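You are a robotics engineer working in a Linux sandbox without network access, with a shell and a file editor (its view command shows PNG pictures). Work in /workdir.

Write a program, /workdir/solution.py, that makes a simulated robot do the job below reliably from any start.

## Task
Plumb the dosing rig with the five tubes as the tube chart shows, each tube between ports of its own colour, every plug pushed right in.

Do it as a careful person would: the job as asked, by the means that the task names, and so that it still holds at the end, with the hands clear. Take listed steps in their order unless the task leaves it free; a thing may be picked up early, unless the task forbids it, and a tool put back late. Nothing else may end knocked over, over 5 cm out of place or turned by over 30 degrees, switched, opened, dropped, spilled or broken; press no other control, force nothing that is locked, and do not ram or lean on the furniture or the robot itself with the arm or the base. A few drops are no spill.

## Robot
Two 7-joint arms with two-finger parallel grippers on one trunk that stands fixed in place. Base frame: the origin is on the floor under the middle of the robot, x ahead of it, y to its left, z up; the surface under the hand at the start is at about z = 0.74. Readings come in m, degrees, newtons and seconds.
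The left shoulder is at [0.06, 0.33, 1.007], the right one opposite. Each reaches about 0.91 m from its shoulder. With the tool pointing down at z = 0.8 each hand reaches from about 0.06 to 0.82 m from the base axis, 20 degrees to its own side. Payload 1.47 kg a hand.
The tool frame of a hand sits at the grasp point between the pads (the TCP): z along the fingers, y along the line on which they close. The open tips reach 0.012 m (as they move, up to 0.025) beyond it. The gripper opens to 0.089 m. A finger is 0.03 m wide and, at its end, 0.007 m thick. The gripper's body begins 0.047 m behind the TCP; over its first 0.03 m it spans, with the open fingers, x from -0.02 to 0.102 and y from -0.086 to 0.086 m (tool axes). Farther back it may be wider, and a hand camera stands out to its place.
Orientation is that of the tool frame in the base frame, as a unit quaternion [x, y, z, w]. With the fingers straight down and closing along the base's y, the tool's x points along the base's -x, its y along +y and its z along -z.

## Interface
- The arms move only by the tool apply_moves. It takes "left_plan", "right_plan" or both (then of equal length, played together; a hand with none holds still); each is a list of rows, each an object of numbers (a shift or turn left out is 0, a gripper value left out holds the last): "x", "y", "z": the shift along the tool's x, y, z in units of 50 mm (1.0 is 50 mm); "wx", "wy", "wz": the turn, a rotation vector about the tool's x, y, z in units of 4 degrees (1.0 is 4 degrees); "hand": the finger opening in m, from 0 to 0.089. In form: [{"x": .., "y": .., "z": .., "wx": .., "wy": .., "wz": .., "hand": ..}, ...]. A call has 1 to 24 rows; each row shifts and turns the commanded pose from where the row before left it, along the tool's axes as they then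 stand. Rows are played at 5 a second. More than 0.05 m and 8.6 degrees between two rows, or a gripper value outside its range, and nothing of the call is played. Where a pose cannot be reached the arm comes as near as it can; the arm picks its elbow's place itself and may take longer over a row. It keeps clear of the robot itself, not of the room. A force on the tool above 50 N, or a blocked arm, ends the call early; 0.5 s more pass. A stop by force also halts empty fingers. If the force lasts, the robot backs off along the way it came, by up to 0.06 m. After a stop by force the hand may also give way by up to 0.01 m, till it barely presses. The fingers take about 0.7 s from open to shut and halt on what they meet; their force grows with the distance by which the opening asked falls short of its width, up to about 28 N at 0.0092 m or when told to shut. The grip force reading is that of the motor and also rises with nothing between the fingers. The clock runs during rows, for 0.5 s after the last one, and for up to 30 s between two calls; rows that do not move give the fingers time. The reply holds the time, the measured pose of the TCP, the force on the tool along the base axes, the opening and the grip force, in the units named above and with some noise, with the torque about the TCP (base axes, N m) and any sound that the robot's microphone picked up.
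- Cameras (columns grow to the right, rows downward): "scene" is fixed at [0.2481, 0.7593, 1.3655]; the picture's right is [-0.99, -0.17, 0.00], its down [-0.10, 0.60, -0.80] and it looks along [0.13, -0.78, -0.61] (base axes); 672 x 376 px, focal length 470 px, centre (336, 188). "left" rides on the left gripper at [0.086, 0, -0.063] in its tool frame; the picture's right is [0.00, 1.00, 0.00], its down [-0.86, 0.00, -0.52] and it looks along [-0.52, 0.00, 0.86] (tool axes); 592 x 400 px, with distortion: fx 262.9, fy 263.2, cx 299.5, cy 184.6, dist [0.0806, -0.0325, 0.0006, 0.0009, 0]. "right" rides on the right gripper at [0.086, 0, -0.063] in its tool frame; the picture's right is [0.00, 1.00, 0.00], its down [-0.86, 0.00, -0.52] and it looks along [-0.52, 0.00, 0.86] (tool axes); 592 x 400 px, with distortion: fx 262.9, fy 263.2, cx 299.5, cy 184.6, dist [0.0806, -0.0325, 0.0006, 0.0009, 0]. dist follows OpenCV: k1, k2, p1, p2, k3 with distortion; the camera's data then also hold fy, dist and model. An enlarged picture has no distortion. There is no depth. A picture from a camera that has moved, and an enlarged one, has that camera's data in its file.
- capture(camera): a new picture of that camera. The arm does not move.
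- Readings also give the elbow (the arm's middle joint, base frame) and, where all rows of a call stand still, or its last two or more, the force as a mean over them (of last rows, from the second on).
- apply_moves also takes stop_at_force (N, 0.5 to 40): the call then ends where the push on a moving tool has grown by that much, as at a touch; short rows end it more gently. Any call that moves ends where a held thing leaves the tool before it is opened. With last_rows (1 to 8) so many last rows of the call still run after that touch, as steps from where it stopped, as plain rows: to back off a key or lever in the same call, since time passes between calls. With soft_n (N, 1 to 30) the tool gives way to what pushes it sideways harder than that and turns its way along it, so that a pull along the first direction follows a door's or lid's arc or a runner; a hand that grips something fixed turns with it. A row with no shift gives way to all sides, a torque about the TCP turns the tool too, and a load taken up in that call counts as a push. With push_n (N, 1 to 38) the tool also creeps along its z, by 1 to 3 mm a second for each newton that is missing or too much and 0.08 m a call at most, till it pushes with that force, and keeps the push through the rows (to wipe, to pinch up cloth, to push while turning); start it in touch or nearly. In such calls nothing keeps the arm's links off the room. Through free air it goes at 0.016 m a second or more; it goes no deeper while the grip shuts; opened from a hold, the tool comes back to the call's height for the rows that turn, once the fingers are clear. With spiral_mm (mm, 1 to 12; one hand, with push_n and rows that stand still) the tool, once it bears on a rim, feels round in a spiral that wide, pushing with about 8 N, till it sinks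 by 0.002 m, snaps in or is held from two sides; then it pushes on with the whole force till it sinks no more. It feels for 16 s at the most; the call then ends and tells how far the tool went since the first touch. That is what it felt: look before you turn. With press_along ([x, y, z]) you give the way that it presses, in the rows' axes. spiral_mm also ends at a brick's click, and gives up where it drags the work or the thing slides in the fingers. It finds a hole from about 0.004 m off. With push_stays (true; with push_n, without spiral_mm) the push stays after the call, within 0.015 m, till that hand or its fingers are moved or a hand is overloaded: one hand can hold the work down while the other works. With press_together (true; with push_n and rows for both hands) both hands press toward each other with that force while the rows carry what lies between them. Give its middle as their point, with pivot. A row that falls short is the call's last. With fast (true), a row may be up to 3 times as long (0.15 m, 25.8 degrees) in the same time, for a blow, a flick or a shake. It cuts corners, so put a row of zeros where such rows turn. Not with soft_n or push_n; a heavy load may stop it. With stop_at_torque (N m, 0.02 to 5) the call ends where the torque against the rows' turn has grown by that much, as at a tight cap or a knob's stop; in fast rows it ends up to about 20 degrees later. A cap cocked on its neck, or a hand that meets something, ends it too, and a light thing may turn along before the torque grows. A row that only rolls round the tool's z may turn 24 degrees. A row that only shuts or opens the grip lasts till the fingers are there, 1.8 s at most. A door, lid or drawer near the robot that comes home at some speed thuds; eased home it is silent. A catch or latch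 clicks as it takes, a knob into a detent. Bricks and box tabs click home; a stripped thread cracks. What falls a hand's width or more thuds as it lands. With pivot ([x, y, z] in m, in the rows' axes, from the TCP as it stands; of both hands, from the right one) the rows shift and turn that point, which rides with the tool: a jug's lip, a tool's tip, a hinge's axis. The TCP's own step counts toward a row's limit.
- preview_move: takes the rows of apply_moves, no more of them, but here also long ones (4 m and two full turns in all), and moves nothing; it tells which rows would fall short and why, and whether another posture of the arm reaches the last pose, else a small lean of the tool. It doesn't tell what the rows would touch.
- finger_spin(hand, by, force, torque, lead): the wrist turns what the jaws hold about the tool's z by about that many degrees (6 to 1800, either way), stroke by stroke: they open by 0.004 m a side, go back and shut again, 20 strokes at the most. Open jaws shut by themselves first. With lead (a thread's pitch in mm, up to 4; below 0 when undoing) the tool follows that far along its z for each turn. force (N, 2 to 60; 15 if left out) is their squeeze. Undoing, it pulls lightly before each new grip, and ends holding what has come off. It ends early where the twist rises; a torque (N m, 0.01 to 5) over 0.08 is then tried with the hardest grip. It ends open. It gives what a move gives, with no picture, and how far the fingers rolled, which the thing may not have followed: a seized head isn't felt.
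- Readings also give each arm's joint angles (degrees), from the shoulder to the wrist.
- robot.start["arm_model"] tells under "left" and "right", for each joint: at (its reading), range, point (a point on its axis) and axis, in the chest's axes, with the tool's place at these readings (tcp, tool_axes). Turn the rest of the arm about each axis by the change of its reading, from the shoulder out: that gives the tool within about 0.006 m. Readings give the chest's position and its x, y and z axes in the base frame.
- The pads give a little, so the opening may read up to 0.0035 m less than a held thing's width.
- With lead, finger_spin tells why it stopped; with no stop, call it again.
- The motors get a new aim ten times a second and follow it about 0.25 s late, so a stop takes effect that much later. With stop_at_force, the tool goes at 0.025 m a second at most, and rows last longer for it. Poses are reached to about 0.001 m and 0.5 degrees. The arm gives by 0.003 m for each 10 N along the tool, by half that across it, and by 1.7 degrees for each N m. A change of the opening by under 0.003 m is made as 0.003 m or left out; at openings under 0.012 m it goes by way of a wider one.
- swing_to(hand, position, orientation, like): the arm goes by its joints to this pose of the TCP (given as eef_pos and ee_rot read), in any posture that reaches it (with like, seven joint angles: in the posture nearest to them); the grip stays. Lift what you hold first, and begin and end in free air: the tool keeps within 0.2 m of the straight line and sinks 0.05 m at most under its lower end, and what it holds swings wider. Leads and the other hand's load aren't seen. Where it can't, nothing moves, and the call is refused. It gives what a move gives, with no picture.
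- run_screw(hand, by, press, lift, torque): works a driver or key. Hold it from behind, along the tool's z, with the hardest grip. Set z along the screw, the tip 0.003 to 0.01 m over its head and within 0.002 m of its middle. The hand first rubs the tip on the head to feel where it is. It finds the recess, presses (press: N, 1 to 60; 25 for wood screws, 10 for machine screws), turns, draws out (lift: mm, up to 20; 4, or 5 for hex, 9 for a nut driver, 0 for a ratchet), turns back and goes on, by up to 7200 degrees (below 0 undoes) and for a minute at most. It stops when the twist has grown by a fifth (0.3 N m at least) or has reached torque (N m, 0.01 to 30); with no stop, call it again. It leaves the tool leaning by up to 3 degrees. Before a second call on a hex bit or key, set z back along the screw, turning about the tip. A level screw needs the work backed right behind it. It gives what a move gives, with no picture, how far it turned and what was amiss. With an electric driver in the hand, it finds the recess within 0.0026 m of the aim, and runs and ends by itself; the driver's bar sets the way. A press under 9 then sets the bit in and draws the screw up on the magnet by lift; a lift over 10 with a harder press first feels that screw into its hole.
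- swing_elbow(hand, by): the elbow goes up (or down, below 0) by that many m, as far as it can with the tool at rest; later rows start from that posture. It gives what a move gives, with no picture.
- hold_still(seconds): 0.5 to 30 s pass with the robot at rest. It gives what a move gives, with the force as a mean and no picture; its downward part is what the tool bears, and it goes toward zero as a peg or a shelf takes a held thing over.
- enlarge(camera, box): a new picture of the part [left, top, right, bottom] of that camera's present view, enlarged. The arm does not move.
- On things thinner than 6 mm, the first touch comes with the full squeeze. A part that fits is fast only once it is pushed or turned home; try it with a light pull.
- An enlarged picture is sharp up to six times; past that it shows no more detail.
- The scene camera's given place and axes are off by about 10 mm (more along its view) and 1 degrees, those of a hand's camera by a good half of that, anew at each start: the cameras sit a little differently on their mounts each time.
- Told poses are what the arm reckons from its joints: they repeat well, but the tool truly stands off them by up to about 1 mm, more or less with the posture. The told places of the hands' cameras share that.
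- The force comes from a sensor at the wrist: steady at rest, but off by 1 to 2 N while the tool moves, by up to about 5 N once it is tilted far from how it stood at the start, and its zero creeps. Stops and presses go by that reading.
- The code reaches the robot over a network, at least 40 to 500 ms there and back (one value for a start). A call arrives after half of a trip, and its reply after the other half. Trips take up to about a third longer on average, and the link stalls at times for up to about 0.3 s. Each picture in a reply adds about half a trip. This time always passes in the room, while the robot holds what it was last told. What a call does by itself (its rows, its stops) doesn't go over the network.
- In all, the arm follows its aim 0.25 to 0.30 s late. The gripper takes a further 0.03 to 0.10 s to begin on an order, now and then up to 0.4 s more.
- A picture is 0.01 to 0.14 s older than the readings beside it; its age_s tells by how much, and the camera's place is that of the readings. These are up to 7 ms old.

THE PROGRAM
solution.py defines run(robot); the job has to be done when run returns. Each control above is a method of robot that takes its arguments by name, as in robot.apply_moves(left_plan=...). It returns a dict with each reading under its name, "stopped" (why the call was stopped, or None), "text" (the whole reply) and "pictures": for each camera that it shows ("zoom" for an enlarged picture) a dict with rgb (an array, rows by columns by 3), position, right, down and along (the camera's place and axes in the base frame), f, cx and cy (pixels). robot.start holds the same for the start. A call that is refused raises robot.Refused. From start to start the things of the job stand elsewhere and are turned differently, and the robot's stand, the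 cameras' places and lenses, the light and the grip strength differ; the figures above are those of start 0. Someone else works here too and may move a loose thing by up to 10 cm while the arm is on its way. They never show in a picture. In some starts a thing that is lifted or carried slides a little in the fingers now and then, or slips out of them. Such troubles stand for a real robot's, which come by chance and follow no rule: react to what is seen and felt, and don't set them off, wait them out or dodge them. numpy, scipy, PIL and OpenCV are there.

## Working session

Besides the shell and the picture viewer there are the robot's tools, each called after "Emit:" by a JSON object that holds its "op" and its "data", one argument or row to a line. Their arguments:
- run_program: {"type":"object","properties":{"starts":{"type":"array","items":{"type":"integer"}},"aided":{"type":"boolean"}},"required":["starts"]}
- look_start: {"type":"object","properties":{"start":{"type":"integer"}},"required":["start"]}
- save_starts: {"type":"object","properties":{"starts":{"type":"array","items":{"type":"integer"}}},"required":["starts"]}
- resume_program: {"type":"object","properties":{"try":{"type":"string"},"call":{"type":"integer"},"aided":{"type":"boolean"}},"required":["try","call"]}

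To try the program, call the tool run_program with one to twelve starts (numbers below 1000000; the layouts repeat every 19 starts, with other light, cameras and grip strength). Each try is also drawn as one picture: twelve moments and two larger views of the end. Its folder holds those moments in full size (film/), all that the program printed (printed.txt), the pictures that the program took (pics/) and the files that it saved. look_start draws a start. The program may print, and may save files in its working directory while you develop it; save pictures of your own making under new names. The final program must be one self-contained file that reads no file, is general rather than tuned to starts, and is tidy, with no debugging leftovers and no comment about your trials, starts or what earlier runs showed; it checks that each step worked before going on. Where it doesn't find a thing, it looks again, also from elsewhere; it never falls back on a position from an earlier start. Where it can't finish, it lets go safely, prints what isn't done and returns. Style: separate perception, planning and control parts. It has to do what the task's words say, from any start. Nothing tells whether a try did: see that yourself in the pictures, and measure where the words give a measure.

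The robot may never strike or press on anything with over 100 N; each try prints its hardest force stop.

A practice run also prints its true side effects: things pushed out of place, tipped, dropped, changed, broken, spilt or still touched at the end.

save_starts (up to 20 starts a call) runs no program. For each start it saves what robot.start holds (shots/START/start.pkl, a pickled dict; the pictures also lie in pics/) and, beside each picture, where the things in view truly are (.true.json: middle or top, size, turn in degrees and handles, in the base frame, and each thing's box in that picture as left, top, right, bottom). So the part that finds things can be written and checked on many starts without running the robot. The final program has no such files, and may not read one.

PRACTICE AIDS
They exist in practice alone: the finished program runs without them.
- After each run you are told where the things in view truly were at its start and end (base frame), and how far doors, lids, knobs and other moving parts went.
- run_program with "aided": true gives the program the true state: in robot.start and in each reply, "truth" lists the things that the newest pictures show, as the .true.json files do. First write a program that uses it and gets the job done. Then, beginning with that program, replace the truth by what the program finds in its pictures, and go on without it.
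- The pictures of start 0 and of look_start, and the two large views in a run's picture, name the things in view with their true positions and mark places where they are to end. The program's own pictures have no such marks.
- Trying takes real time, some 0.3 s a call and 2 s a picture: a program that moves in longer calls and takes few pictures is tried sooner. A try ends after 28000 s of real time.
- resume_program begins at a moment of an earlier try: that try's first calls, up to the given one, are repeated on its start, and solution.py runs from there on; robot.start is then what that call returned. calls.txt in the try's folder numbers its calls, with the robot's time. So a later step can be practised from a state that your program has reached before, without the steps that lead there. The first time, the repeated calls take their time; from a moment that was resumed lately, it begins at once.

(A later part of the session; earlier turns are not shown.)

```bash
cd /workdir; cat src/p2b.py; cat src/dbg.py
```

```text
# ---------------------------------------------------------------------------- grips

NOSE_GAP = 0.003                # how far the body's front face stands out past the fingers
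HOVER = 0.028                   # a carry ends with the spigot's tip this far above the port
APPROACH = 0.055                # length of the straight approach to a grip
LIFT = 0.025
BACK_OFF = 0.03                 # how far the fingers draw back from a seated plug for a look at it
RELEASE = 0.026                 # opening with which the fingers leave a seated plug
ROLLS = np.radians([0, -9, 9, -18, 18, -32, 32, -50, 50, -75, 75])      # of the hand round a plug, from above
SLANT = np.radians(84)          # between the fingers and the axis of the plug that they hold
OTHER_SLANTS = np.radians([70, 89])
OPENINGS = ((0.034, 0.0), (0.025, 0.5), (0.021, 1.5))                   # for the approach, each with a cost


def frame(axis, side):
    """Axes with the first along `axis` and the second toward `side`."""
    side = unit(side - np.dot(side, axis) * axis)
    return np.array([axis, side, np.cross(axis, side)]).T


def intended_hold(colour, slant, depth, by_spigot=False):
    """A plug in the tool frame, `slant` off the fingers, whose tips reach `depth` past its axis."""
    axis = np.array([-np.sin(slant), 0.0, np.cos(slant)])
    side = np.array([-np.cos(slant), 0.0, -np.sin(slant)])
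    front_edge = BODY_HALF + NOSE_GAP + 2 * FINGER_HALF if by_spigot else BODY_HALF - NOSE_GAP
    along = np.array([-FINGER_HALF, 0.0, FINGER_TIP]) @ axis - front_edge
    aside = np.array([FINGER_HALF, 0.0, FINGER_TIP]) @ side + depth
    return Plug(colour, along * axis + aside * side, axis)


def tool_pose(hold, centre, plug_frame):
    """The tool pose at which a held plug has some place and frame (axis, side of the hand)."""
    axes = plug_frame @ frame(hold.axis, -UP).T
    return centre - axes @ hold.centre, axes


def slant_for(port):
    """Over a low port the hand must lean more, for the wrist to clear the bench."""
    return np.radians(80) if PORT_PLACE[port, 2] < 0.05 else SLANT


@dataclass
class Grip:
    """A way to take a plug."""
    hold: Plug
    plug_frame: np.ndarray
    position: np.ndarray
    axes: np.ndarray
    slant: float
    opening: float
    shortfall: float = 0.0          # how much sooner than wished the bench or the rig stops the fingers
    by_spigot: bool = False         # else by the body
    cost: float = 0.0

    @property
    def width(self):
        return 2 * (SPIGOT_RADIUS if self.by_spigot else BODY_RADIUS)

    @property
    def depth(self):
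        """How far the middle of the fingertips reaches past the plug's axis."""
        return float((self.hold.centre - FINGER_TIP * UP) @ frame(self.hold.axis, -UP)[:, 1])


def make_grip(rig, plug, side, slant, opening, by_spigot=False):
    """The grip from one side of a plug, as deep as the bench and the rig allow."""
    plug_frame, depth = frame(plug.axis, side), 0.007 + 0.03 * np.cos(slant)
    position, axes = tool_pose(intended_hold(plug.colour, slant, depth, by_spigot), plug.centre, plug_frame)
    tips = position + np.vstack([finger_outline(opening), finger_outline(2 * BODY_RADIUS)]) @ axes.T
    shortfall = max(0.0, TABLE_Z + 0.001 - tips[:, 2].min()) / max(plug_frame[2, 1], 0.05)
    shorter = shortfall + np.arange(0.0, 0.008, 0.001)
    shortfall = shorter[np.argmax(rig.distance(tips + shorter[:, None, None] * plug_frame[:, 1]).min(1) > 0.002)]
    hold = intended_hold(plug.colour, slant, depth - shortfall, by_spigot)
    return Grip(hold, plug_frame, *tool_pose(hold, plug.centre, plug_frame), slant, opening, shortfall, by_spigot)


def plan_grips(room, plug, slant, least_depth=0.003):
    """The ways to grip a plug without meeting anything else, best first."""
    upper = frame(plug.axis, UP if np.hypot(*plug.axis[:2]) > 0.2 else room.rig.direction((-1.0, 0.0, 0.0)))[:, 1]
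    bodies = room.bodies(but=[plug])
    tubes = room.tubes
    if plug.tube is not None:
        tubes = tubes[cdist(tubes, plug.tube[:10]).min(1) > 1e-6]
    tubes = tubes[np.linalg.norm(tubes - plug.centre, axis=1) < 0.2]
    grips = []
    for roll, lean in itertools.product(ROLLS, (slant, *OTHER_SLANTS)):
        options = []
        for opening, tightness in OPENINGS:
            grip = make_grip(room.rig, plug, turn(plug.axis * roll) @ upper, lean, opening)
            if grip.depth < (0.001 if roll == 0 and lean == slant else least_depth):
                continue
            skin = grip.position + hand_outline(opening) @ grip.axes.T
            room_for_body = room.solid_distance(grip.position + body_outline(opening) @ grip.axes.T).min()
            room_for_hand = min(room.rig.distance(skin).min(), room_for_body)
            if room_for_hand < 0.002:
                continue
            shut = grip.position + finger_outline(2 * BODY_RADIUS) @ grip.axes.T
            swept = np.vstack([skin, shut] + [skin - back * grip.axes[:, 2] for back in (0.02, 0.04)])
            grip.cost = (0.3 * abs(roll) + 80 * grip.shortfall + 200 * max(0.0, 0.004 - grip.depth) + tightness
                         + 1.0 * (lean != slant) + 300 * max(0.0, 0.008 - room_for_hand)
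                         + min(8.0, 800 * max(0.0, 0.004 + BODY_RADIUS - segment_distance(swept, bodies).min())))
            if len(tubes):
                weights = np.where(np.linalg.norm(tubes - plug.centre, axis=1) < 0.04, 900, 250)
                grip.cost += (weights * np.clip(0.005 + TUBE_RADIUS - cdist(swept, tubes).min(0), 0, None)).max()
            options.append(grip)
        grips += sorted(options, key=lambda grip: grip.cost)[:1]
    return sorted(grips, key=lambda grip: grip.cost)


def plan_spigot_grips(room, plug):
    """The grip of a lying plug's spigot from above, as a list that is empty if the hand has no room."""
    grip = make_grip(room.rig, plug, UP, np.pi / 2, 2 * SPIGOT_RADIUS + 0.003, by_spigot=True)
    skin = grip.position + hand_outline(grip.opening) @ grip.axes.T
    others = np.vstack([MAST] + [other.centre for other in room.plugs if other is not plug])
    grip.cost = 500 * max(0.0, 0.02 - cdist(skin, others).min())
    return [grip] if grip.depth > 0.002 and room.rig.distance(skin).min() > 0.002 else []


# ---------------------------------------------------------------------------- carries

HANG = 0.32                     # height of a level plug at which the tube's other plug hangs free
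SPAN = 0.19                     # distance from a port at which the other plug comes to rest

# Shapes of a carry: from how far in front and above it comes to the port, the stretch of the way on
# which the plug is tipped upright, and a cost.
CARRY_STYLES = ((0.08, 0.03, (0.5, 1.0), 0.0), (0.06, 0.03, (0.25, 0.95), 0.15), (0.02, 0.05, (0.2, 1.0), 0.4),
                (0.0, 0.06, (0.5, 1.0), 0.6))
# How far a hanging tube is turned from the line of the ports toward its touchdown place, and a
# cost: the less it is turned, the easier for the arm, but the closer its other end comes to the rig.
SKEWS = ((1.0, 0.0), (0.6, 1.0), (0.2, 3.0))
LEVEL_SEEDS = np.radians([(j1, 25, j3, 125, side * j5, j6, side * j7)
                          for j1, j3 in ((60, 0), (-10, 0), (30, 50), (30, -50)) for side in (1, -1)
                          for j5, j6, j7 in ((-110, 65, 150), (-110, 65, -150), (40, -50, 30), (40, -50, -30))])


def curve(guides, count):
    """Points along the cubic Bezier curve of four guide points."""
    s = np.linspace(0, 1, count)[:, None]
    return np.c_[(1 - s) ** 3, 3 * s * (1 - s) ** 2, 3 * s ** 2 * (1 - s), s ** 3] @ np.array(guides)


def toward_mate(port):
    return np.sign(PORT_PLACE[MATE[port], 1] - PORT_PLACE[port, 1])


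def plan_landing(room, plug, port):
    """Where a tube's free end should touch down and come to rest when `plug` goes to a port."""
    rig = room.rig
    others = [other for other in room.plugs if other not in (plug, plug.partner)]
    tubes = np.vstack([MAST] + [other.tube for other in others if other.tube is not None])
    options = []
    for x in (-0.095, -0.11, -0.125, -0.14):
        sideways = np.sqrt(SPAN ** 2 - (x - PORT_PLACE[port, 0]) ** 2)
        rest, down = (rig.place((x + ahead, np.clip(PORT_PLACE[port, 1] + toward_mate(port) * y, -0.39, 0.30), 0.0))
                      for ahead, y in ((0.0, sideways), (-0.015, sideways + 0.05)))
        track = np.linspace(rest, down, 5)
        cost = (60 * max(0.0, 0.035 - segment_distance(track, room.bodies(but=[plug, plug.partner])).min())
                + 50 * max(0.0, 0.02 - np.linalg.norm(tubes - rest, axis=1).min()) + 8 * abs(x + 0.11))
        options.append((cost, down, rest))
    return min(options, key=lambda option: option[0])


def heading(direction):
    """The angle of a direction from straight ahead, from 0 to a full turn."""
    return np.arctan2(direction[1], direction[0]) % (2 * np.pi)


def peel_paths(rig, plug, plug_frame, port, down):
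    """(places, frames, cost) of ways to lift a plug so that its tube peels off the bench without
    dragging, and to bring it to where its other end hangs over a touchdown place."""
    start = plug.centre + LIFT * UP
    back = ((plug.partner.centre if plug.partner else plug.at(-0.3)) - plug.centre) * [1, 1, 0]
    top = rig.local(plug.centre + 0.7 * back)
    top = rig.place((np.clip(top[0], -0.17, -0.11), top[1], HANG))
    rise = curve([start, start + 0.15 * UP, top - 0.4 * back - 0.03 * UP, top], 5)[:-1]
    share = np.clip(np.linspace(-0.3, 1, 10), 0, 1)[:, None]
    levelling = turn_of(frame(unit(plug.axis * [1, 1, 0]), UP) @ plug_frame.T)
    paths = []
    for skew, cost in SKEWS:
        axis = unit(rig.direction((PORT_PLACE[port] - rig.local(down)) * [skew, 1, 0]))
        places = np.vstack([rise, np.linspace(top, down + 0.02 * axis + HANG * UP, 6)])
        yaw = heading(axis) - heading(plug.axis)
        for way in [yaw] + [yaw - 2 * np.pi * np.sign(yaw)] * int(abs(yaw) > np.pi):
            paths.append((places, turn(share * way * UP) @ turn(share * levelling) @ plug_frame, cost + 0.3 * abs(way)))
    return paths


def carry_path(rig, start, plug_frame, port, style, count=11):
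    """Places and frames of a plug from some place to upright over a port, leaving its roll aside."""
    bulge, height, tips, _ = style
    end = rig.port(port) + (SPIGOT_END + HOVER) * UP
    leave = rig.local(start)
    if leave[2] > HANG - 0.05:
        leave += (0.0, 0.5 * (PORT_PLACE[port, 1] - leave[1]), -0.06)
    else:
        leave = (min(leave[0], -0.10), leave[1], leave[2] + 0.06)
    places = curve([start, rig.place(leave), end + rig.direction((-bulge, 0.0, height)), end], count)
    tip = np.interp(np.linspace(0, 1, count), tips, (0, 1))[:, None]
    axis = plug_frame[:, 0]
    return places, turn(tip * unit(np.cross(axis, -UP)) * angle_between(axis, -UP)) @ plug_frame


@dataclass
class Transfer:
    """How one plug gets from the bench into its port."""
    hand: str
    plug: Plug
    port: int                       # None if the plug is only moved to a freer place
    grip: Grip
    front: np.ndarray               # level direction from the port toward the hand
    above: np.ndarray               # posture from which the grip is approached
    carry: np.ndarray               # postures from the lift to above the port
    arch: np.ndarray                # where the tube is expected to run afterwards
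    cost: float


@dataclass
class Regrip:
    """How a plug that stands in a port is taken hold of."""
    hand: str
    port: int
    grip: Grip
    above: np.ndarray               # posture from which the grip is approached
    cost: float
    carry: np.ndarray = None        # if it is to be pulled out: postures from the port to the bench


def seat_postures(room, hand, hold, port):
    """(front, posture, cost) of the distinct ways in which an arm can seat a plug in a port."""
    arm, rig = room.arms[hand], room.rig
    azimuths = np.radians([0, -12, 12, -24, 24, -36, 36, -50, 50])
    fronts = np.array([rig.direction((-np.cos(a), np.sin(a), 0.0)) for a in azimuths])
    positions, axes = tool_pose(hold, rig.port(port) + BODY_HALF * UP, np.array([frame(-UP, f) for f in fronts]))
    which = np.repeat(np.arange(len(fronts)), len(LEVEL_SEEDS))
    q, miss = arm.solve(positions[which], axes[which], np.tile(LEVEL_SEEDS, (len(fronts), 1)), 36, 0.3)
    skin = positions[:, None] + hand_outline(RELEASE) @ axes.transpose(0, 2, 1)
    beside = segment_distance(skin, room.standing(but=port)).min((1, 2)) - BODY_RADIUS
    gap = room.arm_clearance(hand, q, PARKED)
    backed_off = arm.solve((positions - BACK_OFF * axes[:, :, 2])[which], axes[which], q, 4)[0]
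    cost = (0.5 * arm.strain(q)[0] + 50 * np.clip(0.025 - gap, 0, None)
            + 80 * np.clip(0.005 - room.arm_clearance(hand, backed_off, PARKED), 0, None)
            + (np.abs(azimuths) + 200 * np.clip(0.009 - beside, 0, None))[which])
    fits = (room.solid_distance(skin[:, 80:]).min(1) > 0.002) & (beside > 0.003)
    good = (miss < REACHED) & (gap > 0.004) & fits[which]
    found = []
    for k in np.flatnonzero(good)[np.argsort(cost[good])]:
        if all(which[k] != which[j] or np.abs(q[k] - q[j]).max() > 0.6 for j in found):
            found.append(k)
    return [(fronts[which[k]], q[k], cost[k]) for k in found[:24]]


def follow_backward(room, hand, hold, places, frames, q, rolling):
    """Postures along paths (path, step) of a held plug that end near `q`, and the paths' costs.

    The hand's roll round the plug agrees with the frames up to the first of the steps `rolling`,
    changes evenly over these steps, and is the arm's own choice after them. It is kept still once
    the plug is nearly upright, for there the tube would swing round with it.
    """
    arm, in_hand = room.arms[hand], frame(hold.axis, -UP)
    postures, cost = np.zeros(places.shape[:2] + (7,)), np.zeros(len(q))
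    alive = np.arange(len(q))
    for step in reversed(range(places.shape[1])):
        if not len(alive):
            break
        wished, now = frames[alive, step], arm.frames(q)[1] @ in_hand
        axis = wished[:, :, 0]
        offset = wished.transpose(0, 2, 1) @ turn(np.cross(now[:, :, 0], axis)) @ now
        kept = 1.0 if step >= rolling[-1] else max(step - rolling[0], 0) / max(step + 1 - rolling[0], 1)
        roll = kept * np.arctan2(offset[:, 2, 1], offset[:, 1, 1])
        position, axes = tool_pose(hold, places[alive, step], turn(roll[:, None] * axis) @ wished)
        found, miss = arm.solve(position, axes, q, 7, 0.15, axis * (axis[:, 2:] > -0.9) * (step >= rolling[-1]))
        gap = room.arm_clearance(hand, found, PARKED)
        rearing = np.clip(arm.frames(found)[1][:, 2, 2] - 0.1, 0, None)
        leeway = REACHED + 0.008 * min(max(step - 2, 0), places.shape[1] - 1 - step, 4)
        good = (miss < leeway) & (gap > 0.004) & (np.abs(found - q).max(1) < 0.8)
        postures[alive, step] = found
        cost[alive] += ((0.4 if step == 1 else 0.05) * (arm.strain(found)[0] + 100 * np.clip(0.025 - gap, 0, None))
< truncated lines 280-370 >
...ault=None)


def plan_removal(room, seated):
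    """The best way to pull a plug out of its port and lay its tube down in the open, or None.

    That is the transfer which would fetch it from there, run backward.
    """
    rest = room.without(seated)
    anchor = seated.partner if seated.partner is not None and seated.partner.port is not None else None
    options = []
    for x, y, way in itertools.product((-0.13, -0.17, -0.21), (-0.1, 0.05), (-1, 1)):
        lane = room.rig.place(np.linspace((x, y + 0.155 * way, BODY_RADIUS), (x, y - 0.155 * way, BODY_RADIUS), 12))
        laid = Plug(seated.colour, lane[0], room.rig.direction((0.0, way, 0.0)), partner=anchor)
        if anchor is not None and np.linalg.norm((laid.centre - anchor.centre)[:2]) > SPAN + 0.02:
            continue
        crowding = 10 * np.clip(0.03 - cdist(lane, np.vstack([MAST, rest.tubes])).min(1), 0, None).sum()
        for grip, hand in itertools.product(plan_grips(rest, laid, slant_for(seated.port))[:1], HANDS):
            transfer = plan_transfer(rest, hand, laid, seated.port, grip)
            regrip = transfer and plan_regrip(room, hand, seated.port, grip.hold, transfer.front, transfer.carry[-1])
            if regrip is not None:
                regrip.cost, regrip.carry = transfer.cost + crowding, transfer.carry[::-1]
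                options.append(regrip)
    return min(options, key=lambda regrip: regrip.cost, default=None)


def thin_out(room, hand, postures):
    """As few of a path's postures as keep the tool close to it when going by the joints."""
    arm = room.arms[hand]
    tcp, tool = arm.frames(postures)[:2]
    kept = [0]
    while kept[-1] < len(postures) - 1:
        first = kept[-1]
        for last in range(min(first + 5, len(postures) - 1), first, -1):
            q = np.linspace(postures[first], postures[last], 25)
            between = arm.frames(q)
            off = (np.linalg.norm(between[0][:, None] - tcp[first:last], axis=-1)
                   + 0.06 * np.linalg.norm(between[1][:, None] - tool[first:last], axis=(-2, -1)))
            if ((off.min(0) < np.where(tcp[first:last, 2] > TABLE_Z + 0.22, 0.035, 0.018)).all()
                    and room.arm_clearance(hand, q, PARKED).min() > -0.005):
                break
        kept.append(last)
    return postures[kept[1:]]


# ---------------------------------------------------------------------------- what to do next

def overhangs(room, plug):
    """Whether a plug lies on the bench while the other end of its tube hangs over the edge."""
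    if plug.port is not None or plug.partner is None:
        return False
    own, other = room.rig.local([plug.centre, plug.partner.centre])[:, 0]
    return other + 0.012 < BENCH_EDGE < own


def tangle_cost(room, plug):
    """The risk in lifting a tube that others lie on.

    Those near the gripped end are lifted the most. They slide off toward the other end, and
    fall if that is at the bench's edge. A tube that hangs over the edge itself is urgent: it
    would fall as soon as one that touches it is lifted.
    """
    if plug.covered is None:
        return 4.0
    if overhangs(room, plug):
        return -8.0
    places = np.flatnonzero(plug.covered)
    if not len(places):
        return 0.0
    brink = max(0.0, BENCH_EDGE + 0.06 - room.rig.local(plug.partner.centre)[0])
    return plug.covered.max() * (2.0 + 2.5 * (1 - places[0] / len(plug.covered)) + 100 * brink)


def open_moves(room):
    """(cost, plug, port) of the moves that would bring the job on. Half-done tubes come first."""
    filled = {plug.port for plug in room.plugs}
    moves = []
    for plug in room.plugs:
        if plug.port is not None:
            continue
        if plug.partner and plug.partner.port is not None:
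            if MATE[plug.partner.port] not in filled:
                moves.append((-20.0, plug, MATE[plug.partner.port]))
            continue
        waiting = any(other.colour == plug.colour and other.port is not None and other.partner is None
                      and MATE[other.port] not in filled for other in room.plugs)
        for port in range(len(PORTS)):
            if PORT_COLOUR[port] == plug.colour and not {port, MATE[port]} & filled and (plug.partner or not waiting):
                crowding, down, _ = plan_landing(room, plug, port)
                turning = angle_between(plug.axis * [1, 1, 0], (room.rig.port(port) - down) * [1, 1, 0])
                moves.append((tangle_cost(room, plug) + 0.8 * turning + crowding, plug, port))
    return moves


def mishaps_with(mishaps, plug):
    """Those of the transfers that went wrong which were meant for a plug where it lies now."""
    return [old for old in mishaps
            if old.plug.colour == plug.colour and np.linalg.norm(old.plug.centre - plug.centre) < 0.015]


def wariness(mishaps, hand, plug, port, grip):
    """A cost for being like transfers that went wrong before."""
    return sum(1.0 + 1.5 * (angle_between(old.grip.axes[:, 2], grip.axes[:, 2]) < 0.2)
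               + 0.7 * (old.port == port) + 1.0 * (old.hand == hand) for old in mishaps_with(mishaps, plug))


def choose_transfer(room, mishaps):
    """The most promising next transfer to a port, or None."""
    grips, leads = {}, []
    for cost, plug, port in open_moves(room):
        if len(mishaps_with(mishaps, plug)) >= 4:
            continue
        key = plug, slant_for(port)
        if key not in grips:
            grips[key] = plan_grips(room, *key)
        leads += [(cost + wariness(mishaps, hand, plug, port, grip), hand, plug, port, grip)
                  for grip, hand in itertools.product(grips[key][:14], HANDS)]
    best_cost, best = np.inf, None
    for tried, (cost, hand, plug, port, grip) in enumerate(sorted(leads, key=lambda lead: lead[0] + lead[4].cost)):
        if best is not None and (cost + grip.cost + 0.8 > best_cost or tried >= 32):
            break
        transfer = plan_transfer(room, hand, plug, port, grip)
        if transfer is not None and cost + transfer.cost < best_cost:
            best_cost, best = cost + transfer.cost, transfer
    return best


def freer_place(room, plug):
    """A level shift that brings a plug toward the open middle of the bench."""
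    shifts = np.array([room.rig.direction((x, y, 0.0)) for x in (-0.08, -0.05, 0.0, 0.05, 0.08)
                       for y in (-0.05, 0.0, 0.05) if x or y])
    places = plug.centre + shifts
    x, y, _ = room.rig.local(places).T
    cost = (10 * np.abs(x + 0.13) + 10 * np.clip(np.abs(y + 0.04) - 0.28, 0, None) + np.linalg.norm(shifts, axis=1)
            + 40 * np.clip(0.04 - segment_distance(places, room.bodies(but=[plug])).min(1), 0, None))
    if plug.partner is not None and plug.partner.port is not None:
        spans = np.linalg.norm((places - plug.partner.centre)[:, :2], axis=1)
        cost += 40 * np.clip(np.abs(spans - SPAN) - 0.02, 0, None)
    return shifts[np.argmin(cost)]


def inward_place(room, plug):
    """A level shift of a plug that draws the other end of its tube well onto the bench."""
    level = np.array([1.0, 1.0, 0.0])
    start, end = room.rig.local([plug.centre, plug.partner.centre]) * level
    places = np.array([(x, y, 0.0) for x in (-0.09, -0.11, -0.13, -0.15) for y in np.arange(-0.39, 0.32, 0.02)])
    pulled = np.clip(np.linalg.norm(places - end, axis=1) - np.linalg.norm(start - end), 0, None)
    drawn = end + pulled[:, None] * unit(places - end)
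    beside = segment_distance(room.rig.place(places), room.bodies(but=[plug])).min(1)
    cost = (40 * np.clip(BENCH_EDGE + 0.06 - drawn[:, 0], 0, None) + 40 * np.clip(0.035 - beside, 0, None)
            + 3 * np.linalg.norm(places - start, axis=1) + 5 * np.clip(places[:, 0] + 0.11, 0, None))
    cost[(places - start) @ (start - end) < 0] += 10.0          # the other way it would sweep the bench
    return room.rig.direction(places[np.argmin(cost)] - start)


def plan_shifts(room, mishaps, plug, grips, shift):
    """Transfers that move a plug along the bench by some shift, with one of some grips."""
    options = []
    for grip, hand in itertools.product(grips[:8], HANDS):
        arm, postures, fits = room.arms[hand], [SEEDS], True
        for offset in (-APPROACH * grip.axes[:, 2], 0.0, *np.linspace(LIFT * UP, LIFT * UP + shift, 4)):
            steps = 36 if postures[-1] is SEEDS else 8
            q, miss = arm.solve(grip.position + offset, grip.axes, postures[-1], steps, 0.2)
            fits = fits & (miss < REACHED) & (room.arm_clearance(hand, q, PARKED) > 0.004)
            postures.append(q)
        cost = np.where(fits, arm.strain(postures[2])[0], np.inf) + wariness(mishaps, hand, plug, None, grip)
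        k = np.argmin(cost)
        if fits[k]:
            way = np.array(postures)[:, k]
            options.append(Transfer(hand, plug, None, grip, None, way[1], way[3:], None, cost[k] + grip.cost))
    return options


def choose_rescue(room, mishaps):
    """A transfer that draws a tube which hangs over the bench's edge out from among others, or None.

    If it were lifted at once, they could slide down along it and off the bench.
    """
    options = []
    for plug in room.plugs:
        if (overhangs(room, plug) and len(mishaps_with(mishaps, plug)) < 3
                and cdist(plug.tube, np.vstack([MAST, room.without(plug).tubes])).min() < 0.012):
            options += plan_shifts(room, mishaps, plug, plan_grips(room, plug, SLANT), inward_place(room, plug))
    return min(options, key=lambda transfer: transfer.cost, default=None)


def choose_parting(room, mishaps):
    """A transfer that parts two plugs which lie too close for a finger to pass between them, or None.

    That is done once a grip of one of them has failed; their thin spigots leave room for a pinch.
    """
    options = []
    for plug, beside in itertools.permutations([plug for plug in room.plugs if plug.port is None], 2):
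        failures = len(mishaps_with(mishaps, plug) + mishaps_with(mishaps, beside))
        if np.linalg.norm(plug.centre - beside.centre) < 0.026 and 0 < failures < 4:
            options += plan_shifts(room, mishaps, plug, plan_spigot_grips(room, plug), freer_place(room, plug))
    return min(options, key=lambda transfer: transfer.cost, default=None)


def choose_shift(room, mishaps):
    """A transfer that moves an awkwardly lying plug to a freer place, or None. A slight grip will do."""
    options = []
    for plug in dict.fromkeys(plug for _, plug, _ in open_moves(room) if len(mishaps_with(mishaps, plug)) < 6):
        options += plan_shifts(room, mishaps, plug, plan_grips(room, plug, SLANT, -0.001), freer_place(room, plug))
    return min(options, key=lambda transfer: transfer.cost, default=None)


def misled(plug):
    """Whether the tube from a seated plug ends in another port than the chart shows."""
    return plug.partner is not None and plug.partner.port not in (None, MATE[plug.port])


def choose_removal(room):
    """A way to take a tube off that cannot be finished as it is, or None."""
    for plug in room.plugs:
        if plug.port is not None and (MATE[plug.port] not in room.gaps or misled(plug)):
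            removal = plan_removal(room, plug)
            if removal is not None:
                return removal
    return None

# ---- development wrapper
import pickle, time, traceback, builtins
np.set_printoptions(precision=4, suppress=True, linewidth=220)
LOG = []; SURVEYS = []; SPY = None
def print(*a, file=None, **k):
    if file is None and SPY is not None: builtins.print('>>', *a, file=SPY.trace, flush=True)
    if file is not None or VERBOSE or not str(a[0]).startswith(' '): builtins.print(*a, file=file, **k)
VERBOSE = False
class _Spy:
    def __init__(s, robot):
        s.r = robot; s.start = robot.start; s.Refused = robot.Refused; s.n = 0; s.last = robot.start; s.t0 = time.time()
        s.trace = open('trace.txt', 'w')
    def __getattr__(s, name):
        def f(**kw):
            t = time.time()
            try: r = getattr(s.r, name)(**kw)
            except s.Refused as e:
                print('REFUSED', name, e, file=s.trace); raise
            s.n += 1
            if name in ('capture', 'enlarge'):
                p = dict(list(r['pictures'].values())[0]); p['rgb'] = cv2.imencode('.png', np.ascontiguousarray(p['rgb']))[1]
                LOG.append(dict(n=s.n, cam=kw['camera'], pic=p, box=kw.get('box'), truth=r.get('truth'), read={k: v for k, v in s.last.items() if k not in ('pictures', 'truth', 'arm_model')}))
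                print(s.n, name, kw, 'view', len(LOG) - 1, file=s.trace, flush=True)
            elif 't' in r:
                s.last = r; h = s.h = kw.get('hand') or ('left' if 'left_plan' in kw else 'right' if 'right_plan' in kw else s.h)
                ex = [l.replace('the force on the tool changed by as much as was asked; the commanded pose now', 'touch').replace('tool went since the first touch', '')[:110] for l in r['text'].split('\n') if not l.startswith(('left_', 'right_', 'chest', 't:')) and 'joints allow' not in l and 'so far' not in l]
                print(s.n, name[:5], h[0], 't', r['t'], 'w%.0f+%.1f' % (t - s.t0, time.time() - t), r[h + '_eef_pos'], 'q', np.round(r[h + '_joint angles']).astype(int).tolist(), 'F', r[h + '_wrist_force'], *(['M', r[h + '_ft_torque']] if 'pivot' in kw or name == 'hold_still' else []), 'o', r[h + '_opening'], {k: v for k, v in kw.items() if k in ('stop_at_force', 'push_n', 'spiral_mm')} or '', ex or '', file=s.trace, flush=True)
            return r
        return f
_view = Hands.view
def _v(self, hand, picture):
    v = _view(self, hand, picture); v.log_id = len(LOG) - 1
    if LOG and 'gains' not in LOG[-1] and LOG[-1]['cam'] == hand: LOG[-1].update(gains=v.gains, mount=v.mount)
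    return v
Hands.view = _v
_search = search_plug
def search_plug(views, plug, spread, **k):
    r = _search(views, plug, spread, **k)
    if k.get('count') != 64:
        LOG[-1]['fit'] = (plug.colour, plug.centre, plug.axis, r.centre, r.axis, r.match)
        ts = [np.array(t['centre']) - r.at(0.003) for t in LOG[-1]['truth'] or [] if t['name'] == plug.colour + ' tube plug']
        print('     fit m%.2f' % r.match, 'moved', ((r.centre - plug.centre) * 1e3).round(1), '%.1f deg' % np.degrees(angle_between(r.axis, plug.axis)), 'axis', r.axis.round(3), 'truth', (min(ts, key=np.linalg.norm) * 1e3).round(1) if ts else '', file=SPY.trace)
    return r
_ring = measure_ring
def measure_ring(view, port, place, reach=0.006):
    r = _ring(view, port, place, reach)
    if reach == 0.004: print('     ring', None if r is None else ((r - place) * 1e3).round(1), file=SPY.trace)
    return r
_run = run
def run(robot):
    global SPY
    SPY = _Spy(robot)
    pickle.dump({k: v for k, v in robot.start.items() if k != 'pictures'}, open('start.pkl', 'wb'))
    try: _run(SPY)
    finally:
        pickle.dump(LOG, open('log.pkl', 'wb')); pickle.dump(SURVEYS, open('surveys.pkl', 'wb'))
        print('calls', SPY.n, 'wall %.0f' % (time.time() - SPY.t0), 'cpu %.0f' % time.process_time())
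```

```bash
cd /workdir; sed -n 278,372p src/p2b.py; cat dev/ld.py; cat dev/t69.py | head -30
```

```text
        postures[alive, step] = found
        cost[alive] += ((0.4 if step == 1 else 0.05) * (arm.strain(found)[0] + 100 * np.clip(0.025 - gap, 0, None))
                        + 15 * miss + 0.5 * rearing + 0.15 * np.sum((found - q) ** 2, 1))
        cost[alive[~good]] = np.inf
        alive, q = alive[good], found[good]
    return postures, cost


def plan_transfer(room, hand, plug, port, grip):
    """The best way for a hand to bring a gripped plug to a port, or None.

    Postures at the port are followed backward to the grip, so the arm needs no flip on the way.
    """
    rig = room.rig
    seats = seat_postures(room, hand, grip.hold, port)
    if not seats:
        return None
    tail = rig.port(port) + (BODY_HALF - COLLAR_END) * UP
    first_end = plug.partner is None or plug.partner.port is None
    if first_end:
        _, down, rest = plan_landing(room, plug, port)
        leads, rolling = peel_paths(rig, plug, grip.plug_frame, port, down), range(4, 12)
        arch = curve([tail, tail + 0.1 * UP, 0.7 * rest + 0.3 * tail + 0.06 * UP, rest], 40)
    else:
        leads, rolling = [((plug.centre + LIFT * UP)[None], grip.plug_frame[None], 0.0)], range(2, 11)
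        arch = curve([tail, tail + 0.14 * UP, plug.partner.at(-0.16), plug.partner.at(COLLAR_END)], 40)
    paths = []
    for (lead_places, lead_frames, lead_cost), style in itertools.product(leads, CARRY_STYLES):
        places, frames = carry_path(rig, lead_places[-1], lead_frames[-1], port, style)
        paths.append(([plug.centre - APPROACH * grip.axes[:, 2], plug.centre, *lead_places[:-1], *places],
                      [grip.plug_frame, grip.plug_frame, *lead_frames[:-1], *frames], lead_cost + style[3]))
    places, frames, path_cost = (np.repeat(part, len(seats), axis=0) for part in zip(*paths))
    fronts, q, seat_cost = (np.array(part * len(paths)) for part in zip(*seats))
    postures, cost = follow_backward(room, hand, grip.hold, places, frames, q, rolling)
    cost += path_cost + seat_cost + grip.cost

    bodies = room.bodies(but=[plug, plug.partner] if first_end else [plug])
    raised = np.vstack([MAST] + [other.tube[other.tube[:, 2] > TABLE_Z + 0.03] for other in room.plugs
                                 if other.tube is not None and other not in (plug, plug.partner)])
    best = None
    for k in np.argsort(cost)[:16]:
        if best is not None and cost[k] > best.cost or not np.isfinite(cost[k]):
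            break
        tcp, tool = room.arms[hand].frames(postures[k, 2:])[:2]
        skin = tcp[:, None] + hand_outline(0.015)[::2] @ tool.transpose(0, 2, 1)
        if room.solid_distance(skin).min() > 0.006:
            total = (cost[k] + min(4.0, 300 * max(0.0, 0.008 + BODY_RADIUS - segment_distance(skin, bodies).min()))
                     + 80 * max(0.0, 0.015 - cdist(skin[-8:].reshape(-1, 3), raised).min())
                     + 80 * max(0.0, 0.025 - cdist(skin[-1] - 0.04 * UP, arch[14:]).min()))
            if best is None or total < best.cost:
                best = Transfer(hand, plug, port, grip, fronts[k], postures[k, 0], postures[k, 2:], arch, float(total))
    return best


def plan_seat(room, hand, hold, place, front, q):
    """The tool pose that has a held plug home in the port at `place`, or None.

    The plug may lean a little if the arm, now at `q`, could not bring it quite upright.
    """
    aside = np.cross(UP, front)
    for lean in np.radians([0, 2.5, -2.5, 5, -5]):
        plug_frame = turn(lean * aside) @ frame(-UP, front)
        tip = place - (SPIGOT_END - BODY_HALF) * UP
        position, axes = tool_pose(hold, tip - SPIGOT_END * plug_frame[:, 0], plug_frame)
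        posture, miss = room.arms[hand].solve(position[None], axes[None], q[None], 15)
        body = position + body_outline(2 * BODY_RADIUS) @ axes.T
        if (miss[0] < REACHED and room.arm_clearance(hand, posture, PARKED)[0] > -0.002
                and room.solid_distance(body).min() > 0):
            return position, axes
    return None


def plan_regrip(room, hand, port, hold, front, q):
    """How a hand takes hold of the plug in a port, in a posture near `q`. None if it cannot."""
    plug, plug_frame = seated_plug(room.rig, port, room.gaps[port]), frame(-UP, front)
    grip = Grip(hold, plug_frame, *tool_pose(hold, plug.centre, plug_frame), slant_for(port), RELEASE)
    start = grip.position - APPROACH * grip.axes[:, 2] + LIFT * UP
    above, miss = room.arms[hand].solve(start[None], grip.axes[None], q[None], 15, 0.15)
    if miss[0] > REACHED or room.arm_clearance(hand, above, PARKED)[0] < 0.004:
        return None
    return Regrip(hand, port, grip, above[0], 0.5 * room.arms[hand].strain(above)[0][0])


def plan_press(room, port):
    """The best way to take hold of a plug that stands out of its port, or None."""
    hold, options = intended_hold(PORT_COLOUR[port], slant_for(port), 0.009), []
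    for hand in HANDS:
        for front, q, cost in seat_postures(room, hand, hold, port):
            regrip = plan_regrip(room, hand, port, hold, front, q)
            if regrip is not None:
                regrip.cost += cost
                options.append(regrip)
    return min(options, key=lambda regrip: regrip.cost, default=None)


import sys,pickle,numpy as np,cv2,json,glob,time,os
sys.path.insert(0,'/workdir/dev')
import core
from core import *
np.set_printoptions(precision=4,suppress=True,linewidth=220)
def load(run):
    L=pickle.load(open(f'/workdir/runs/{run}/log.pkl','rb'))
    for e in L: e['pic']['rgb']=cv2.imdecode(e['pic']['rgb'],1)
    return L
def start_of(n): return pickle.load(open(f'/workdir/shots/{n}/start.pkl','rb'))
def gains_of(n):
    st=start_of(n); return {h:colour_gains(View(st['pictures'][h],h,0.0887)) for h in HANDS}
def view(e,gains=None,rig=None):
    h=e['cam']
    return View(e['pic'],h,e['read'][h+'_opening'],e['gains'] if 'gains' in e else gains[h] if gains else 1.0,e['mount'] if 'mount' in e else rig.mounts[h] if rig else np.zeros(6))
def views(L,gains=None,rig=None): return [view(e,gains,rig) for e in L]
def big(v,S=2): return cv2.resize(v.rgb[:,:,::-1],None,fx=S,fy=S,interpolation=cv2.INTER_CUBIC)
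def px(v,P,S): return np.round((v.project(P)+0.5)*S-0.5).astype(np.int32)
def draw_plug(v,p,img=None,S=2,col=(255,0,255)):
    if img is None: img=big(v,S)
    along,radius,angle,_,_,lo,hi=CONTOUR
    sight=unit(v.position-p.centre); lat=unit(np.cross(p.axis,sight)); c=p.axis@sight
    P=p.centre+along[:,None]*p.axis+radius[:,None]*(np.sin(angle)[:,None]*lat+np.cos(angle)[:,None]*np.cross(lat,p.axis))
    for u in px(v,P[(c>=lo)&(c<=hi)],S): cv2.circle(img,tuple(u.tolist()),1,col,-1)
    cv2.circle(img,tuple(px(v,p.at(SPIGOT_END),S).tolist()),2,(0,0,255),-1)
    if p.tube is not None:
        for k,u in enumerate(px(v,p.tube,S)): cv2.circle(img,tuple(u.tolist()),1,(0,0,255) if p.covered is not None and p.covered[k] else (255,255,255),-1)
    return img
def tool(e):
    h=e['cam']; return np.array(e['read'][h+'_eef_pos']),Rotation.from_quat(e['read'][h+'_ee_rot']).as_matrix()
def start_for(run):
    f=f'/workdir/runs/{run}/start.pkl'
    return pickle.load(open(f,'rb')) if os.path.exists(f) else start_of(int(run.split('start')[1])%19)
from t67 import *
import core36
r=room_of(1); q0=np.radians([-111.7, 43.2, 128.9, 162.3, -130.5, 44.8, 116.9]); S=stops_of(r,'right')
rng=np.random.default_rng(1)
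for m in (core36,core):
  out=[]
  for k in range(10):
    q=q0+(k>0)*rng.normal(0,0.06,7)
    for goal in [np.r_[PARKED[:6],q[6]]]+S:
        t=time.time(); route=m.plan_route(r,'right',q,goal,PARKED,RELEASE); out.append(None if route is None else len(route))
        if k==0 and route: print(np.degrees(route).round(),time.time()-t)
  print(out)
```

```bash
cd /workdir; cat src/p0.py; cat runs/045_start10000/pics/580_zoom.json
```

```text
"""Plumb the dosing rig: plug five tubes into the ports that the tube chart pairs.

The program repeats one cycle until every port is filled: survey the bench with the hand
cameras, choose a loose plug and its port, grip the plug across its body, stand it upright,
aim it by sight, push it home and check from close by that it stands flush.

Parts: description of the equipment, perception, planning, control, and the job itself.
Lengths are in metres and angles in radians unless a name says otherwise.
"""
import itertools
from contextlib import contextmanager
from dataclasses import dataclass

import cv2
import numpy as np
from scipy.linalg import block_diag
from scipy.ndimage import map_coordinates, maximum_filter, uniform_filter1d
from scipy.optimize import least_squares
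from scipy.spatial.distance import cdist
from scipy.spatial.transform import Rotation


# ======================================================================================
# The equipment
# ======================================================================================

TABLE_Z = 0.74
BENCH_COLOUR = np.array([1.13, 1.0, 0.77])              # red, green and blue under neutral light
UP = np.array([0.0, 0.0, 1.0])
HANDS = ("left", "right")
SIDE = {"left": 1.0, "right": -1.0}
COLOURS = ("green", "blue", "yellow")

# The rig's own frame: origin on the bench under the middle of the pump's ports, x to the
# rig's back, y along the row toward the cleaner.
PORTS = (
    ("cleaner OUT", "green", (0.002, 0.210, 0.066)),
    ("water OUT", "blue", (0.002, 0.135, 0.066)),
    ("pump IN green", "green", (0.0, 0.063, 0.056)),
    ("pump IN blue", "blue", (0.0, 0.021, 0.056)),
    ("pump OUT green", "green", (0.0, -0.021, 0.056)),
    ("pump OUT blue", "blue", (0.0, -0.063, 0.056)),
    ("mixer IN green", "green", (0.014, -0.120, 0.040)),
    ("mixer IN blue", "blue", (0.014, -0.160, 0.040)),
    ("mixer OUT", "yellow", (0.014, -0.200, 0.040)),
    ("spray IN", "yellow", (0.006, -0.290, 0.080)),
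)
PORT_NAME = [p[0] for p in PORTS]
PORT_COLOUR = [p[1] for p in PORTS]
PORT_PLACE = np.array([p[2] for p in PORTS])
CHART = ((0, 2), (1, 3), (4, 6), (5, 7), (8, 9))       # the tube chart, from OUT to IN
MATE = {a: b for pair in CHART for a, b in (pair, pair[::-1])}
RING_RADIUS = 0.0096                                    # middle of a port's coloured ring
RING_EDGE = 0.0108                                      # its outer edge

# Solid parts of the bench in the rig's frame, as (low corner, high corner).
RIG_BOXES = np.array([
    ((-0.028, 0.174, 0.0), (0.048, 0.246, 0.066)),      # cleaner
    ((-0.028, 0.103, 0.0), (0.048, 0.167, 0.066)),      # water
    ((-0.036, 0.100, 0.0), (0.052, 0.250, 0.006)),      # their trays
    ((-0.032, -0.086, 0.0), (0.068, 0.086, 0.056)),     # pump
    ((0.023, -0.062, 0.0), (0.062, 0.062, 0.066)),      # its knobs
    ((-0.018, -0.219, 0.0), (0.044, -0.101, 0.040)),    # mixer
    ((-0.012, -0.308, 0.0), (0.062, -0.272, 0.080)),    # spray head and post
    ((-0.024, -0.334, 0.0), (0.056, -0.246, 0.012)),    # spray tray
    ((0.090, -1.0, 0.0), (0.9, 1.0, 0.10)),             # the charts, leaning back
    ((0.130, -1.0, 0.0), (0.9, 1.0, 0.20)),
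    ((0.170, -1.0, 0.0), (0.9, 1.0, 0.32)),
    ((-0.28, 0.355, 0.0), (0.2, 1.0, 0.025)),           # other work at both sides
    ((-0.07, 0.38, 0.0), (0.2, 1.0, 0.10)),
    ((-0.28, 0.52, 0.0), (0.2, 1.0, 0.10)),
    ((-0.28, -1.0, 0.0), (0.2, -0.46, 0.04)),
    ((-0.28, -1.0, 0.0), (0.2, -0.59, 0.10)),
])
ARCHES = np.array([((-0.04, -0.32, 0.0), (0.10, 0.24, 0.21))])      # room that fitted tubes may take up
BENCH_EDGE = -0.275                                     # x of the bench's front edge

# A plug, measured along its axis from the middle of its body toward the spigot.
BODY_HALF = 0.013
BODY_RADIUS = 0.0075
COLLAR_END = -0.021
COLLAR_RADIUS = (0.0046, 0.0032)                        # at the body, at the tube
SPIGOT_END = 0.027
SPIGOT_RADIUS = 0.00275
TUBE_RADIUS = 0.0022
TUBE_LENGTH = 0.27

# A hand, in its tool frame.
CAMERA_PLACE = np.array([0.086, 0.0, -0.063])
CAMERA_AXES = Rotation.from_matrix(
    np.array([[0.0, 1.0, 0.0], [-0.857, 0.0, -0.515], [-0.515, 0.0, 0.857]]).T).as_matrix()
FINGER_TIP = 0.0255                                     # reach of nearly shut fingers past the TCP
FINGER_HALF = 0.015
WIDE_OPEN = 0.089


def finger_outline(opening):
    """Points on the skin of the two fingers, from the tips backward."""
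    tip = FINGER_TIP - 0.0135 * (opening / WIDE_OPEN) ** 3
    sections = ((0.0, 0.007), (0.008, 0.007), (0.016, 0.007), (0.017, 0.013), (0.028, 0.014),
                (0.040, 0.016), (0.050, 0.022), (0.060, 0.033))
    return np.array([(x, side * (opening / 2 + y), tip - back)
                     for (back, thick), side in itertools.product(sections, (-1, 1))
                     for x, y in itertools.product(np.linspace(-FINGER_HALF, FINGER_HALF, 5), (0.0, thick))])


def body_outline(opening):
    """Points on the skin of the gripper's body and its camera."""
    knuckle = 0.064 + 0.022 * opening / WIDE_OPEN
    sections = ((-0.047, 0.017, knuckle - 0.010), (-0.060, 0.019, knuckle), (-0.078, 0.024, 0.060),
                (-0.100, 0.033, 0.052), (-0.125, 0.038, 0.044), (-0.150, 0.040, 0.040))
    points = [(sx * x, sy * y, z) for z, x, y in sections for sx in (-1, 0, 1) for sy in np.linspace(-1, 1, 9)]
    points += itertools.product((-0.056,), (-0.017, 0.0, 0.017), (-0.080, -0.099, -0.118))
    points += itertools.product((0.078, 0.096, 0.115), (-0.022, 0.0, 0.022), (-0.052, -0.072, -0.092))
    return np.array(points + [(0.04, 0.0, -0.11), (0.06, 0.0, -0.095)])


def hand_outline(opening):
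    return np.vstack([finger_outline(opening), body_outline(opening)])


def unit(v):
    v = np.asarray(v, float)
    return v / np.maximum(np.linalg.norm(v, axis=-1, keepdims=True), 1e-12)


def turn(vector):
    """Rotation matrix (or a stack of them) of a rotation vector."""
    return Rotation.from_rotvec(vector).as_matrix()


def turn_of(matrix):
    """Rotation vector (or a stack of them) of a rotation matrix."""
    return Rotation.from_matrix(matrix).as_rotvec()


def across(axis):
    """Two unit vectors square to an axis and to each other."""
    first = unit(np.cross(axis, np.eye(3)[np.argmin(np.abs(axis))]))
    return first, np.cross(axis, first)


def angle_between(a, b):
    return float(np.arccos(np.clip(np.dot(unit(a), unit(b)), -1.0, 1.0)))

{"position": [0.4145, -0.0379, 0.8448], "right": [-0.9897, -0.1431, -0.0015], "down": [-0.1153, 0.7912, 0.6006], "along": [-0.0848, 0.5947, -0.7996], "f": 733.3, "cx": 304.3, "cy": 71.2, "age_s": 0.047}
```

Emit:
{"op": "run_program", "data": {
  "starts": [10000,10007,7061],
  "aided": true
}}

```text
start 10000: the program ran to its end; ended at 1136 s after 566 calls; force stops 0; side effects: none; picture: runs/047_start10000/film.png
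truly, at the start (base frame, m): green tube middle [0.243, 0.06, 0.743]; green tube plug middle [0.237, 0.217, 0.747], turned -178.0 degrees; green tube plug middle [0.251, -0.097, 0.747], turned 3.0 degrees; blue tube middle [0.276, -0.118, 0.743]; blue tube plug middle [0.278, 0.039, 0.747], turned 175.0 degrees; blue tube plug middle [0.275, -0.275, 0.747], turned 6.0 degrees; green tube middle [0.371, 0.091, 0.743]; green tube plug middle [0.333, 0.243, 0.748], turned -171.0 degrees; green tube plug middle [0.404, -0.063, 0.748], turned 14.0 degrees; blue tube middle [0.352, -0.112, 0.743]; blue tube plug middle [0.349, 0.045, 0.747], turned 177.0 degrees; blue tube plug middle [0.356, -0.269, 0.747], turned 6.0 degrees; yellow tube middle [0.418, -0.089, 0.743]; yellow tube plug middle [0.4, 0.067, 0.747], turned -177.0 degrees; yellow tube plug middle [0.433, -0.245, 0.747], turned 9.0 degrees; white felt pad middle [0.43, -0.58, 0.755], turned -87.0 degrees
truly, at the end (base frame, m): green tube middle [0.482, 0.086, 0.89]; green tube plug middle [0.48, 0.155, 0.816], turned 40.0 degrees; green tube plug middle [0.478, 0.008, 0.806], turned -146.0 degrees; blue tube middle [0.49, -0.178, 0.882]; blue tube plug middle [0.478, -0.118, 0.806], turned -41.0 degrees; blue tube plug middle [0.492, -0.215, 0.79], turned 168.0 degrees; green tube middle [0.487, -0.133, 0.882]; green tube plug middle [0.478, -0.076, 0.806], turned -18.0 degrees; green tube plug middle [0.492, -0.175, 0.79], turned 126.0 degrees; blue tube middle [0.487, 0.024, 0.894]; blue tube plug middle [0.48, 0.08, 0.816], turned 19.0 degrees; blue tube plug middle [0.478, -0.034, 0.806], turned -151.0 degrees; yellow tube middle [0.491, -0.28, 0.89]; yellow tube plug middle [0.484, -0.345,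 0.83], turned 46.0 degrees; yellow tube plug middle [0.492, -0.255, 0.79], turned 170.0 degrees; pressure bar middle [0.28, -0.745, 0.754], turned -88.0 degrees
all ten plugs are home
calls 564 wall 929 cpu 185

start 10007: the program ran to its end; ended at 1584 s after 654 calls; force stops 0; side effects: none; picture: runs/047_start10007/film.png
truly, at the start (base frame, m): green tube middle [0.318, 0.019, 0.743]; green tube plug middle [0.313, 0.176, 0.747], turned -179.0 degrees; green tube plug middle [0.324, -0.138, 0.747], turned 3.0 degrees; blue tube middle [0.379, 0.036, 0.743]; blue tube plug middle [0.359, 0.192, 0.747], turned -177.0 degrees; blue tube plug middle [0.399, -0.119, 0.747], turned 14.0 degrees; green tube middle [0.428, 0.143, 0.743]; green tube plug middle [0.45, 0.298, 0.747], turned 172.0 degrees; green tube plug middle [0.408, -0.013, 0.747], turned -7.0 degrees; blue tube middle [0.513, 0.069, 0.743]; blue tube plug middle [0.52, 0.225, 0.747], turned 173.0 degrees; blue tube plug middle [0.505, -0.088, 0.747], turned 7.0 degrees; yellow tube middle [0.507, 0.167, 0.745]; yellow tube plug middle [0.492, 0.323, 0.747], turned -177.0 degrees; yellow tube plug middle [0.533, 0.012, 0.748], turned -4.0 degrees; purple carpet specimen middle [0.46, 0.525, 0.745], turned -92.0 degrees
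truly, at the end (base frame, m): green tube middle [0.587, 0.018, 0.883]; green tube plug middle [0.578, 0.074, 0.806], turned -24.0 degrees; green tube plug middle [0.592, -0.025, 0.79], turned 151.0 degrees; blue tube middle [0.591, -0.013, 0.882]; blue tube plug middle [0.578, 0.032, 0.806], turned 73.0 degrees; blue tube plug middle [0.592, -0.065, 0.79], turned -152.0 degrees; green tube middle [0.582, 0.237, 0.89]; green tube plug middle [0.58, 0.305, 0.816], turned 70.0 degrees; green tube plug middle [0.578, 0.158, 0.806], turned -157.0 degrees; blue tube middle [0.581, 0.175, 0.894]; blue tube plug middle [0.579, 0.23, 0.816], turned 65.0 degrees; blue tube plug middle [0.578, 0.116, 0.806], turned -167.0 degrees; yellow tube middle [0.598, -0.144, 0.893]; yellow tube plug middle [0.592, -0.105, 0.791], turned -31.0 degrees; yellow tube plug middle [0.584, -0.195, 0.83], turned 130.0 degrees; hold-down frame middle [0.363, 0.54, 0.744], turned -89.0 degrees
setback: the plug slipped out of the fingers
setback: the plug slipped out of the fingers
press 0
all ten plugs are home
calls 654 wall 1153 cpu 187

start 7061: the program ran to its end; ended at 1431 s after 596 calls; force stops 1, the hardest at 50 N; side effects: none; picture: runs/047_start7061/film.png
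truly, at the start (base frame, m): green tube middle [0.239, 0.269, 0.743]; green tube plug middle [0.251, 0.426, 0.747], turned 176.0 degrees; green tube plug middle [0.23, 0.112, 0.747], turned -3.0 degrees; blue tube middle [0.312, -0.059, 0.743]; blue tube plug middle [0.282, 0.095, 0.747], turned -163.0 degrees; blue tube plug middle [0.318, -0.215, 0.747], turned -2.0 degrees; green tube middle [0.343, 0.163, 0.743]; green tube plug middle [0.348, 0.32, 0.747], turned 177.0 degrees; green tube plug middle [0.335, 0.006, 0.747], turned -5.0 degrees; blue tube middle [0.357, 0.068, 0.743]; blue tube plug middle [0.36, 0.225, 0.747], turned 174.0 degrees; blue tube plug middle [0.354, -0.089, 0.747], turned 6.0 degrees; yellow tube middle [0.39, 0.205, 0.743]; yellow tube plug middle [0.383, 0.362, 0.747], turned 176.0 degrees; yellow tube plug middle [0.398, 0.048, 0.747], turned 7.0 degrees; tube chart middle [0.697, 0.011, 0.873], turned -97.0 degrees
truly, at the end (base frame, m): green tube middle [0.487, 0.079, 0.882]; green tube plug middle [0.477, 0.124, 0.806], turned 57.0 degrees; green tube plug middle [0.492, 0.025, 0.79], turned -145.0 degrees; blue tube middle [0.484, 0.225, 0.894]; blue tube plug middle [0.48, 0.28, 0.816], turned 62.0 degrees; blue tube plug middle [0.478, 0.166, 0.806], turned -135.0 degrees; green tube middle [0.485, 0.287, 0.89]; green tube plug middle [0.48, 0.355, 0.816], turned -5.0 degrees; green tube plug middle [0.478, 0.208, 0.806], turned -125.0 degrees; blue tube middle [0.495, 0.041, 0.881]; blue tube plug middle [0.478, 0.082, 0.806], turned 106.0 degrees; blue tube plug middle [0.492, -0.015, 0.79], turned -144.0 degrees; yellow tube middle [0.497, -0.096, 0.893]; yellow tube plug middle [0.492, -0.055, 0.79], turned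 -14.0 degrees; yellow tube plug middle [0.484, -0.145, 0.83], turned 98.0 degrees; hold-down frame middle [0.263, 0.59, 0.744], turned -89.0 degrees
a push was cut short: stopped in row 3 (left hand): the force on the tool passed its limit at 50 N (the readings are from after the stop); the commanded pose is now the measured one
setback: the fingers did not get down beside the blue plug
all ten plugs are home
calls 595 wall 1135 cpu 207
```

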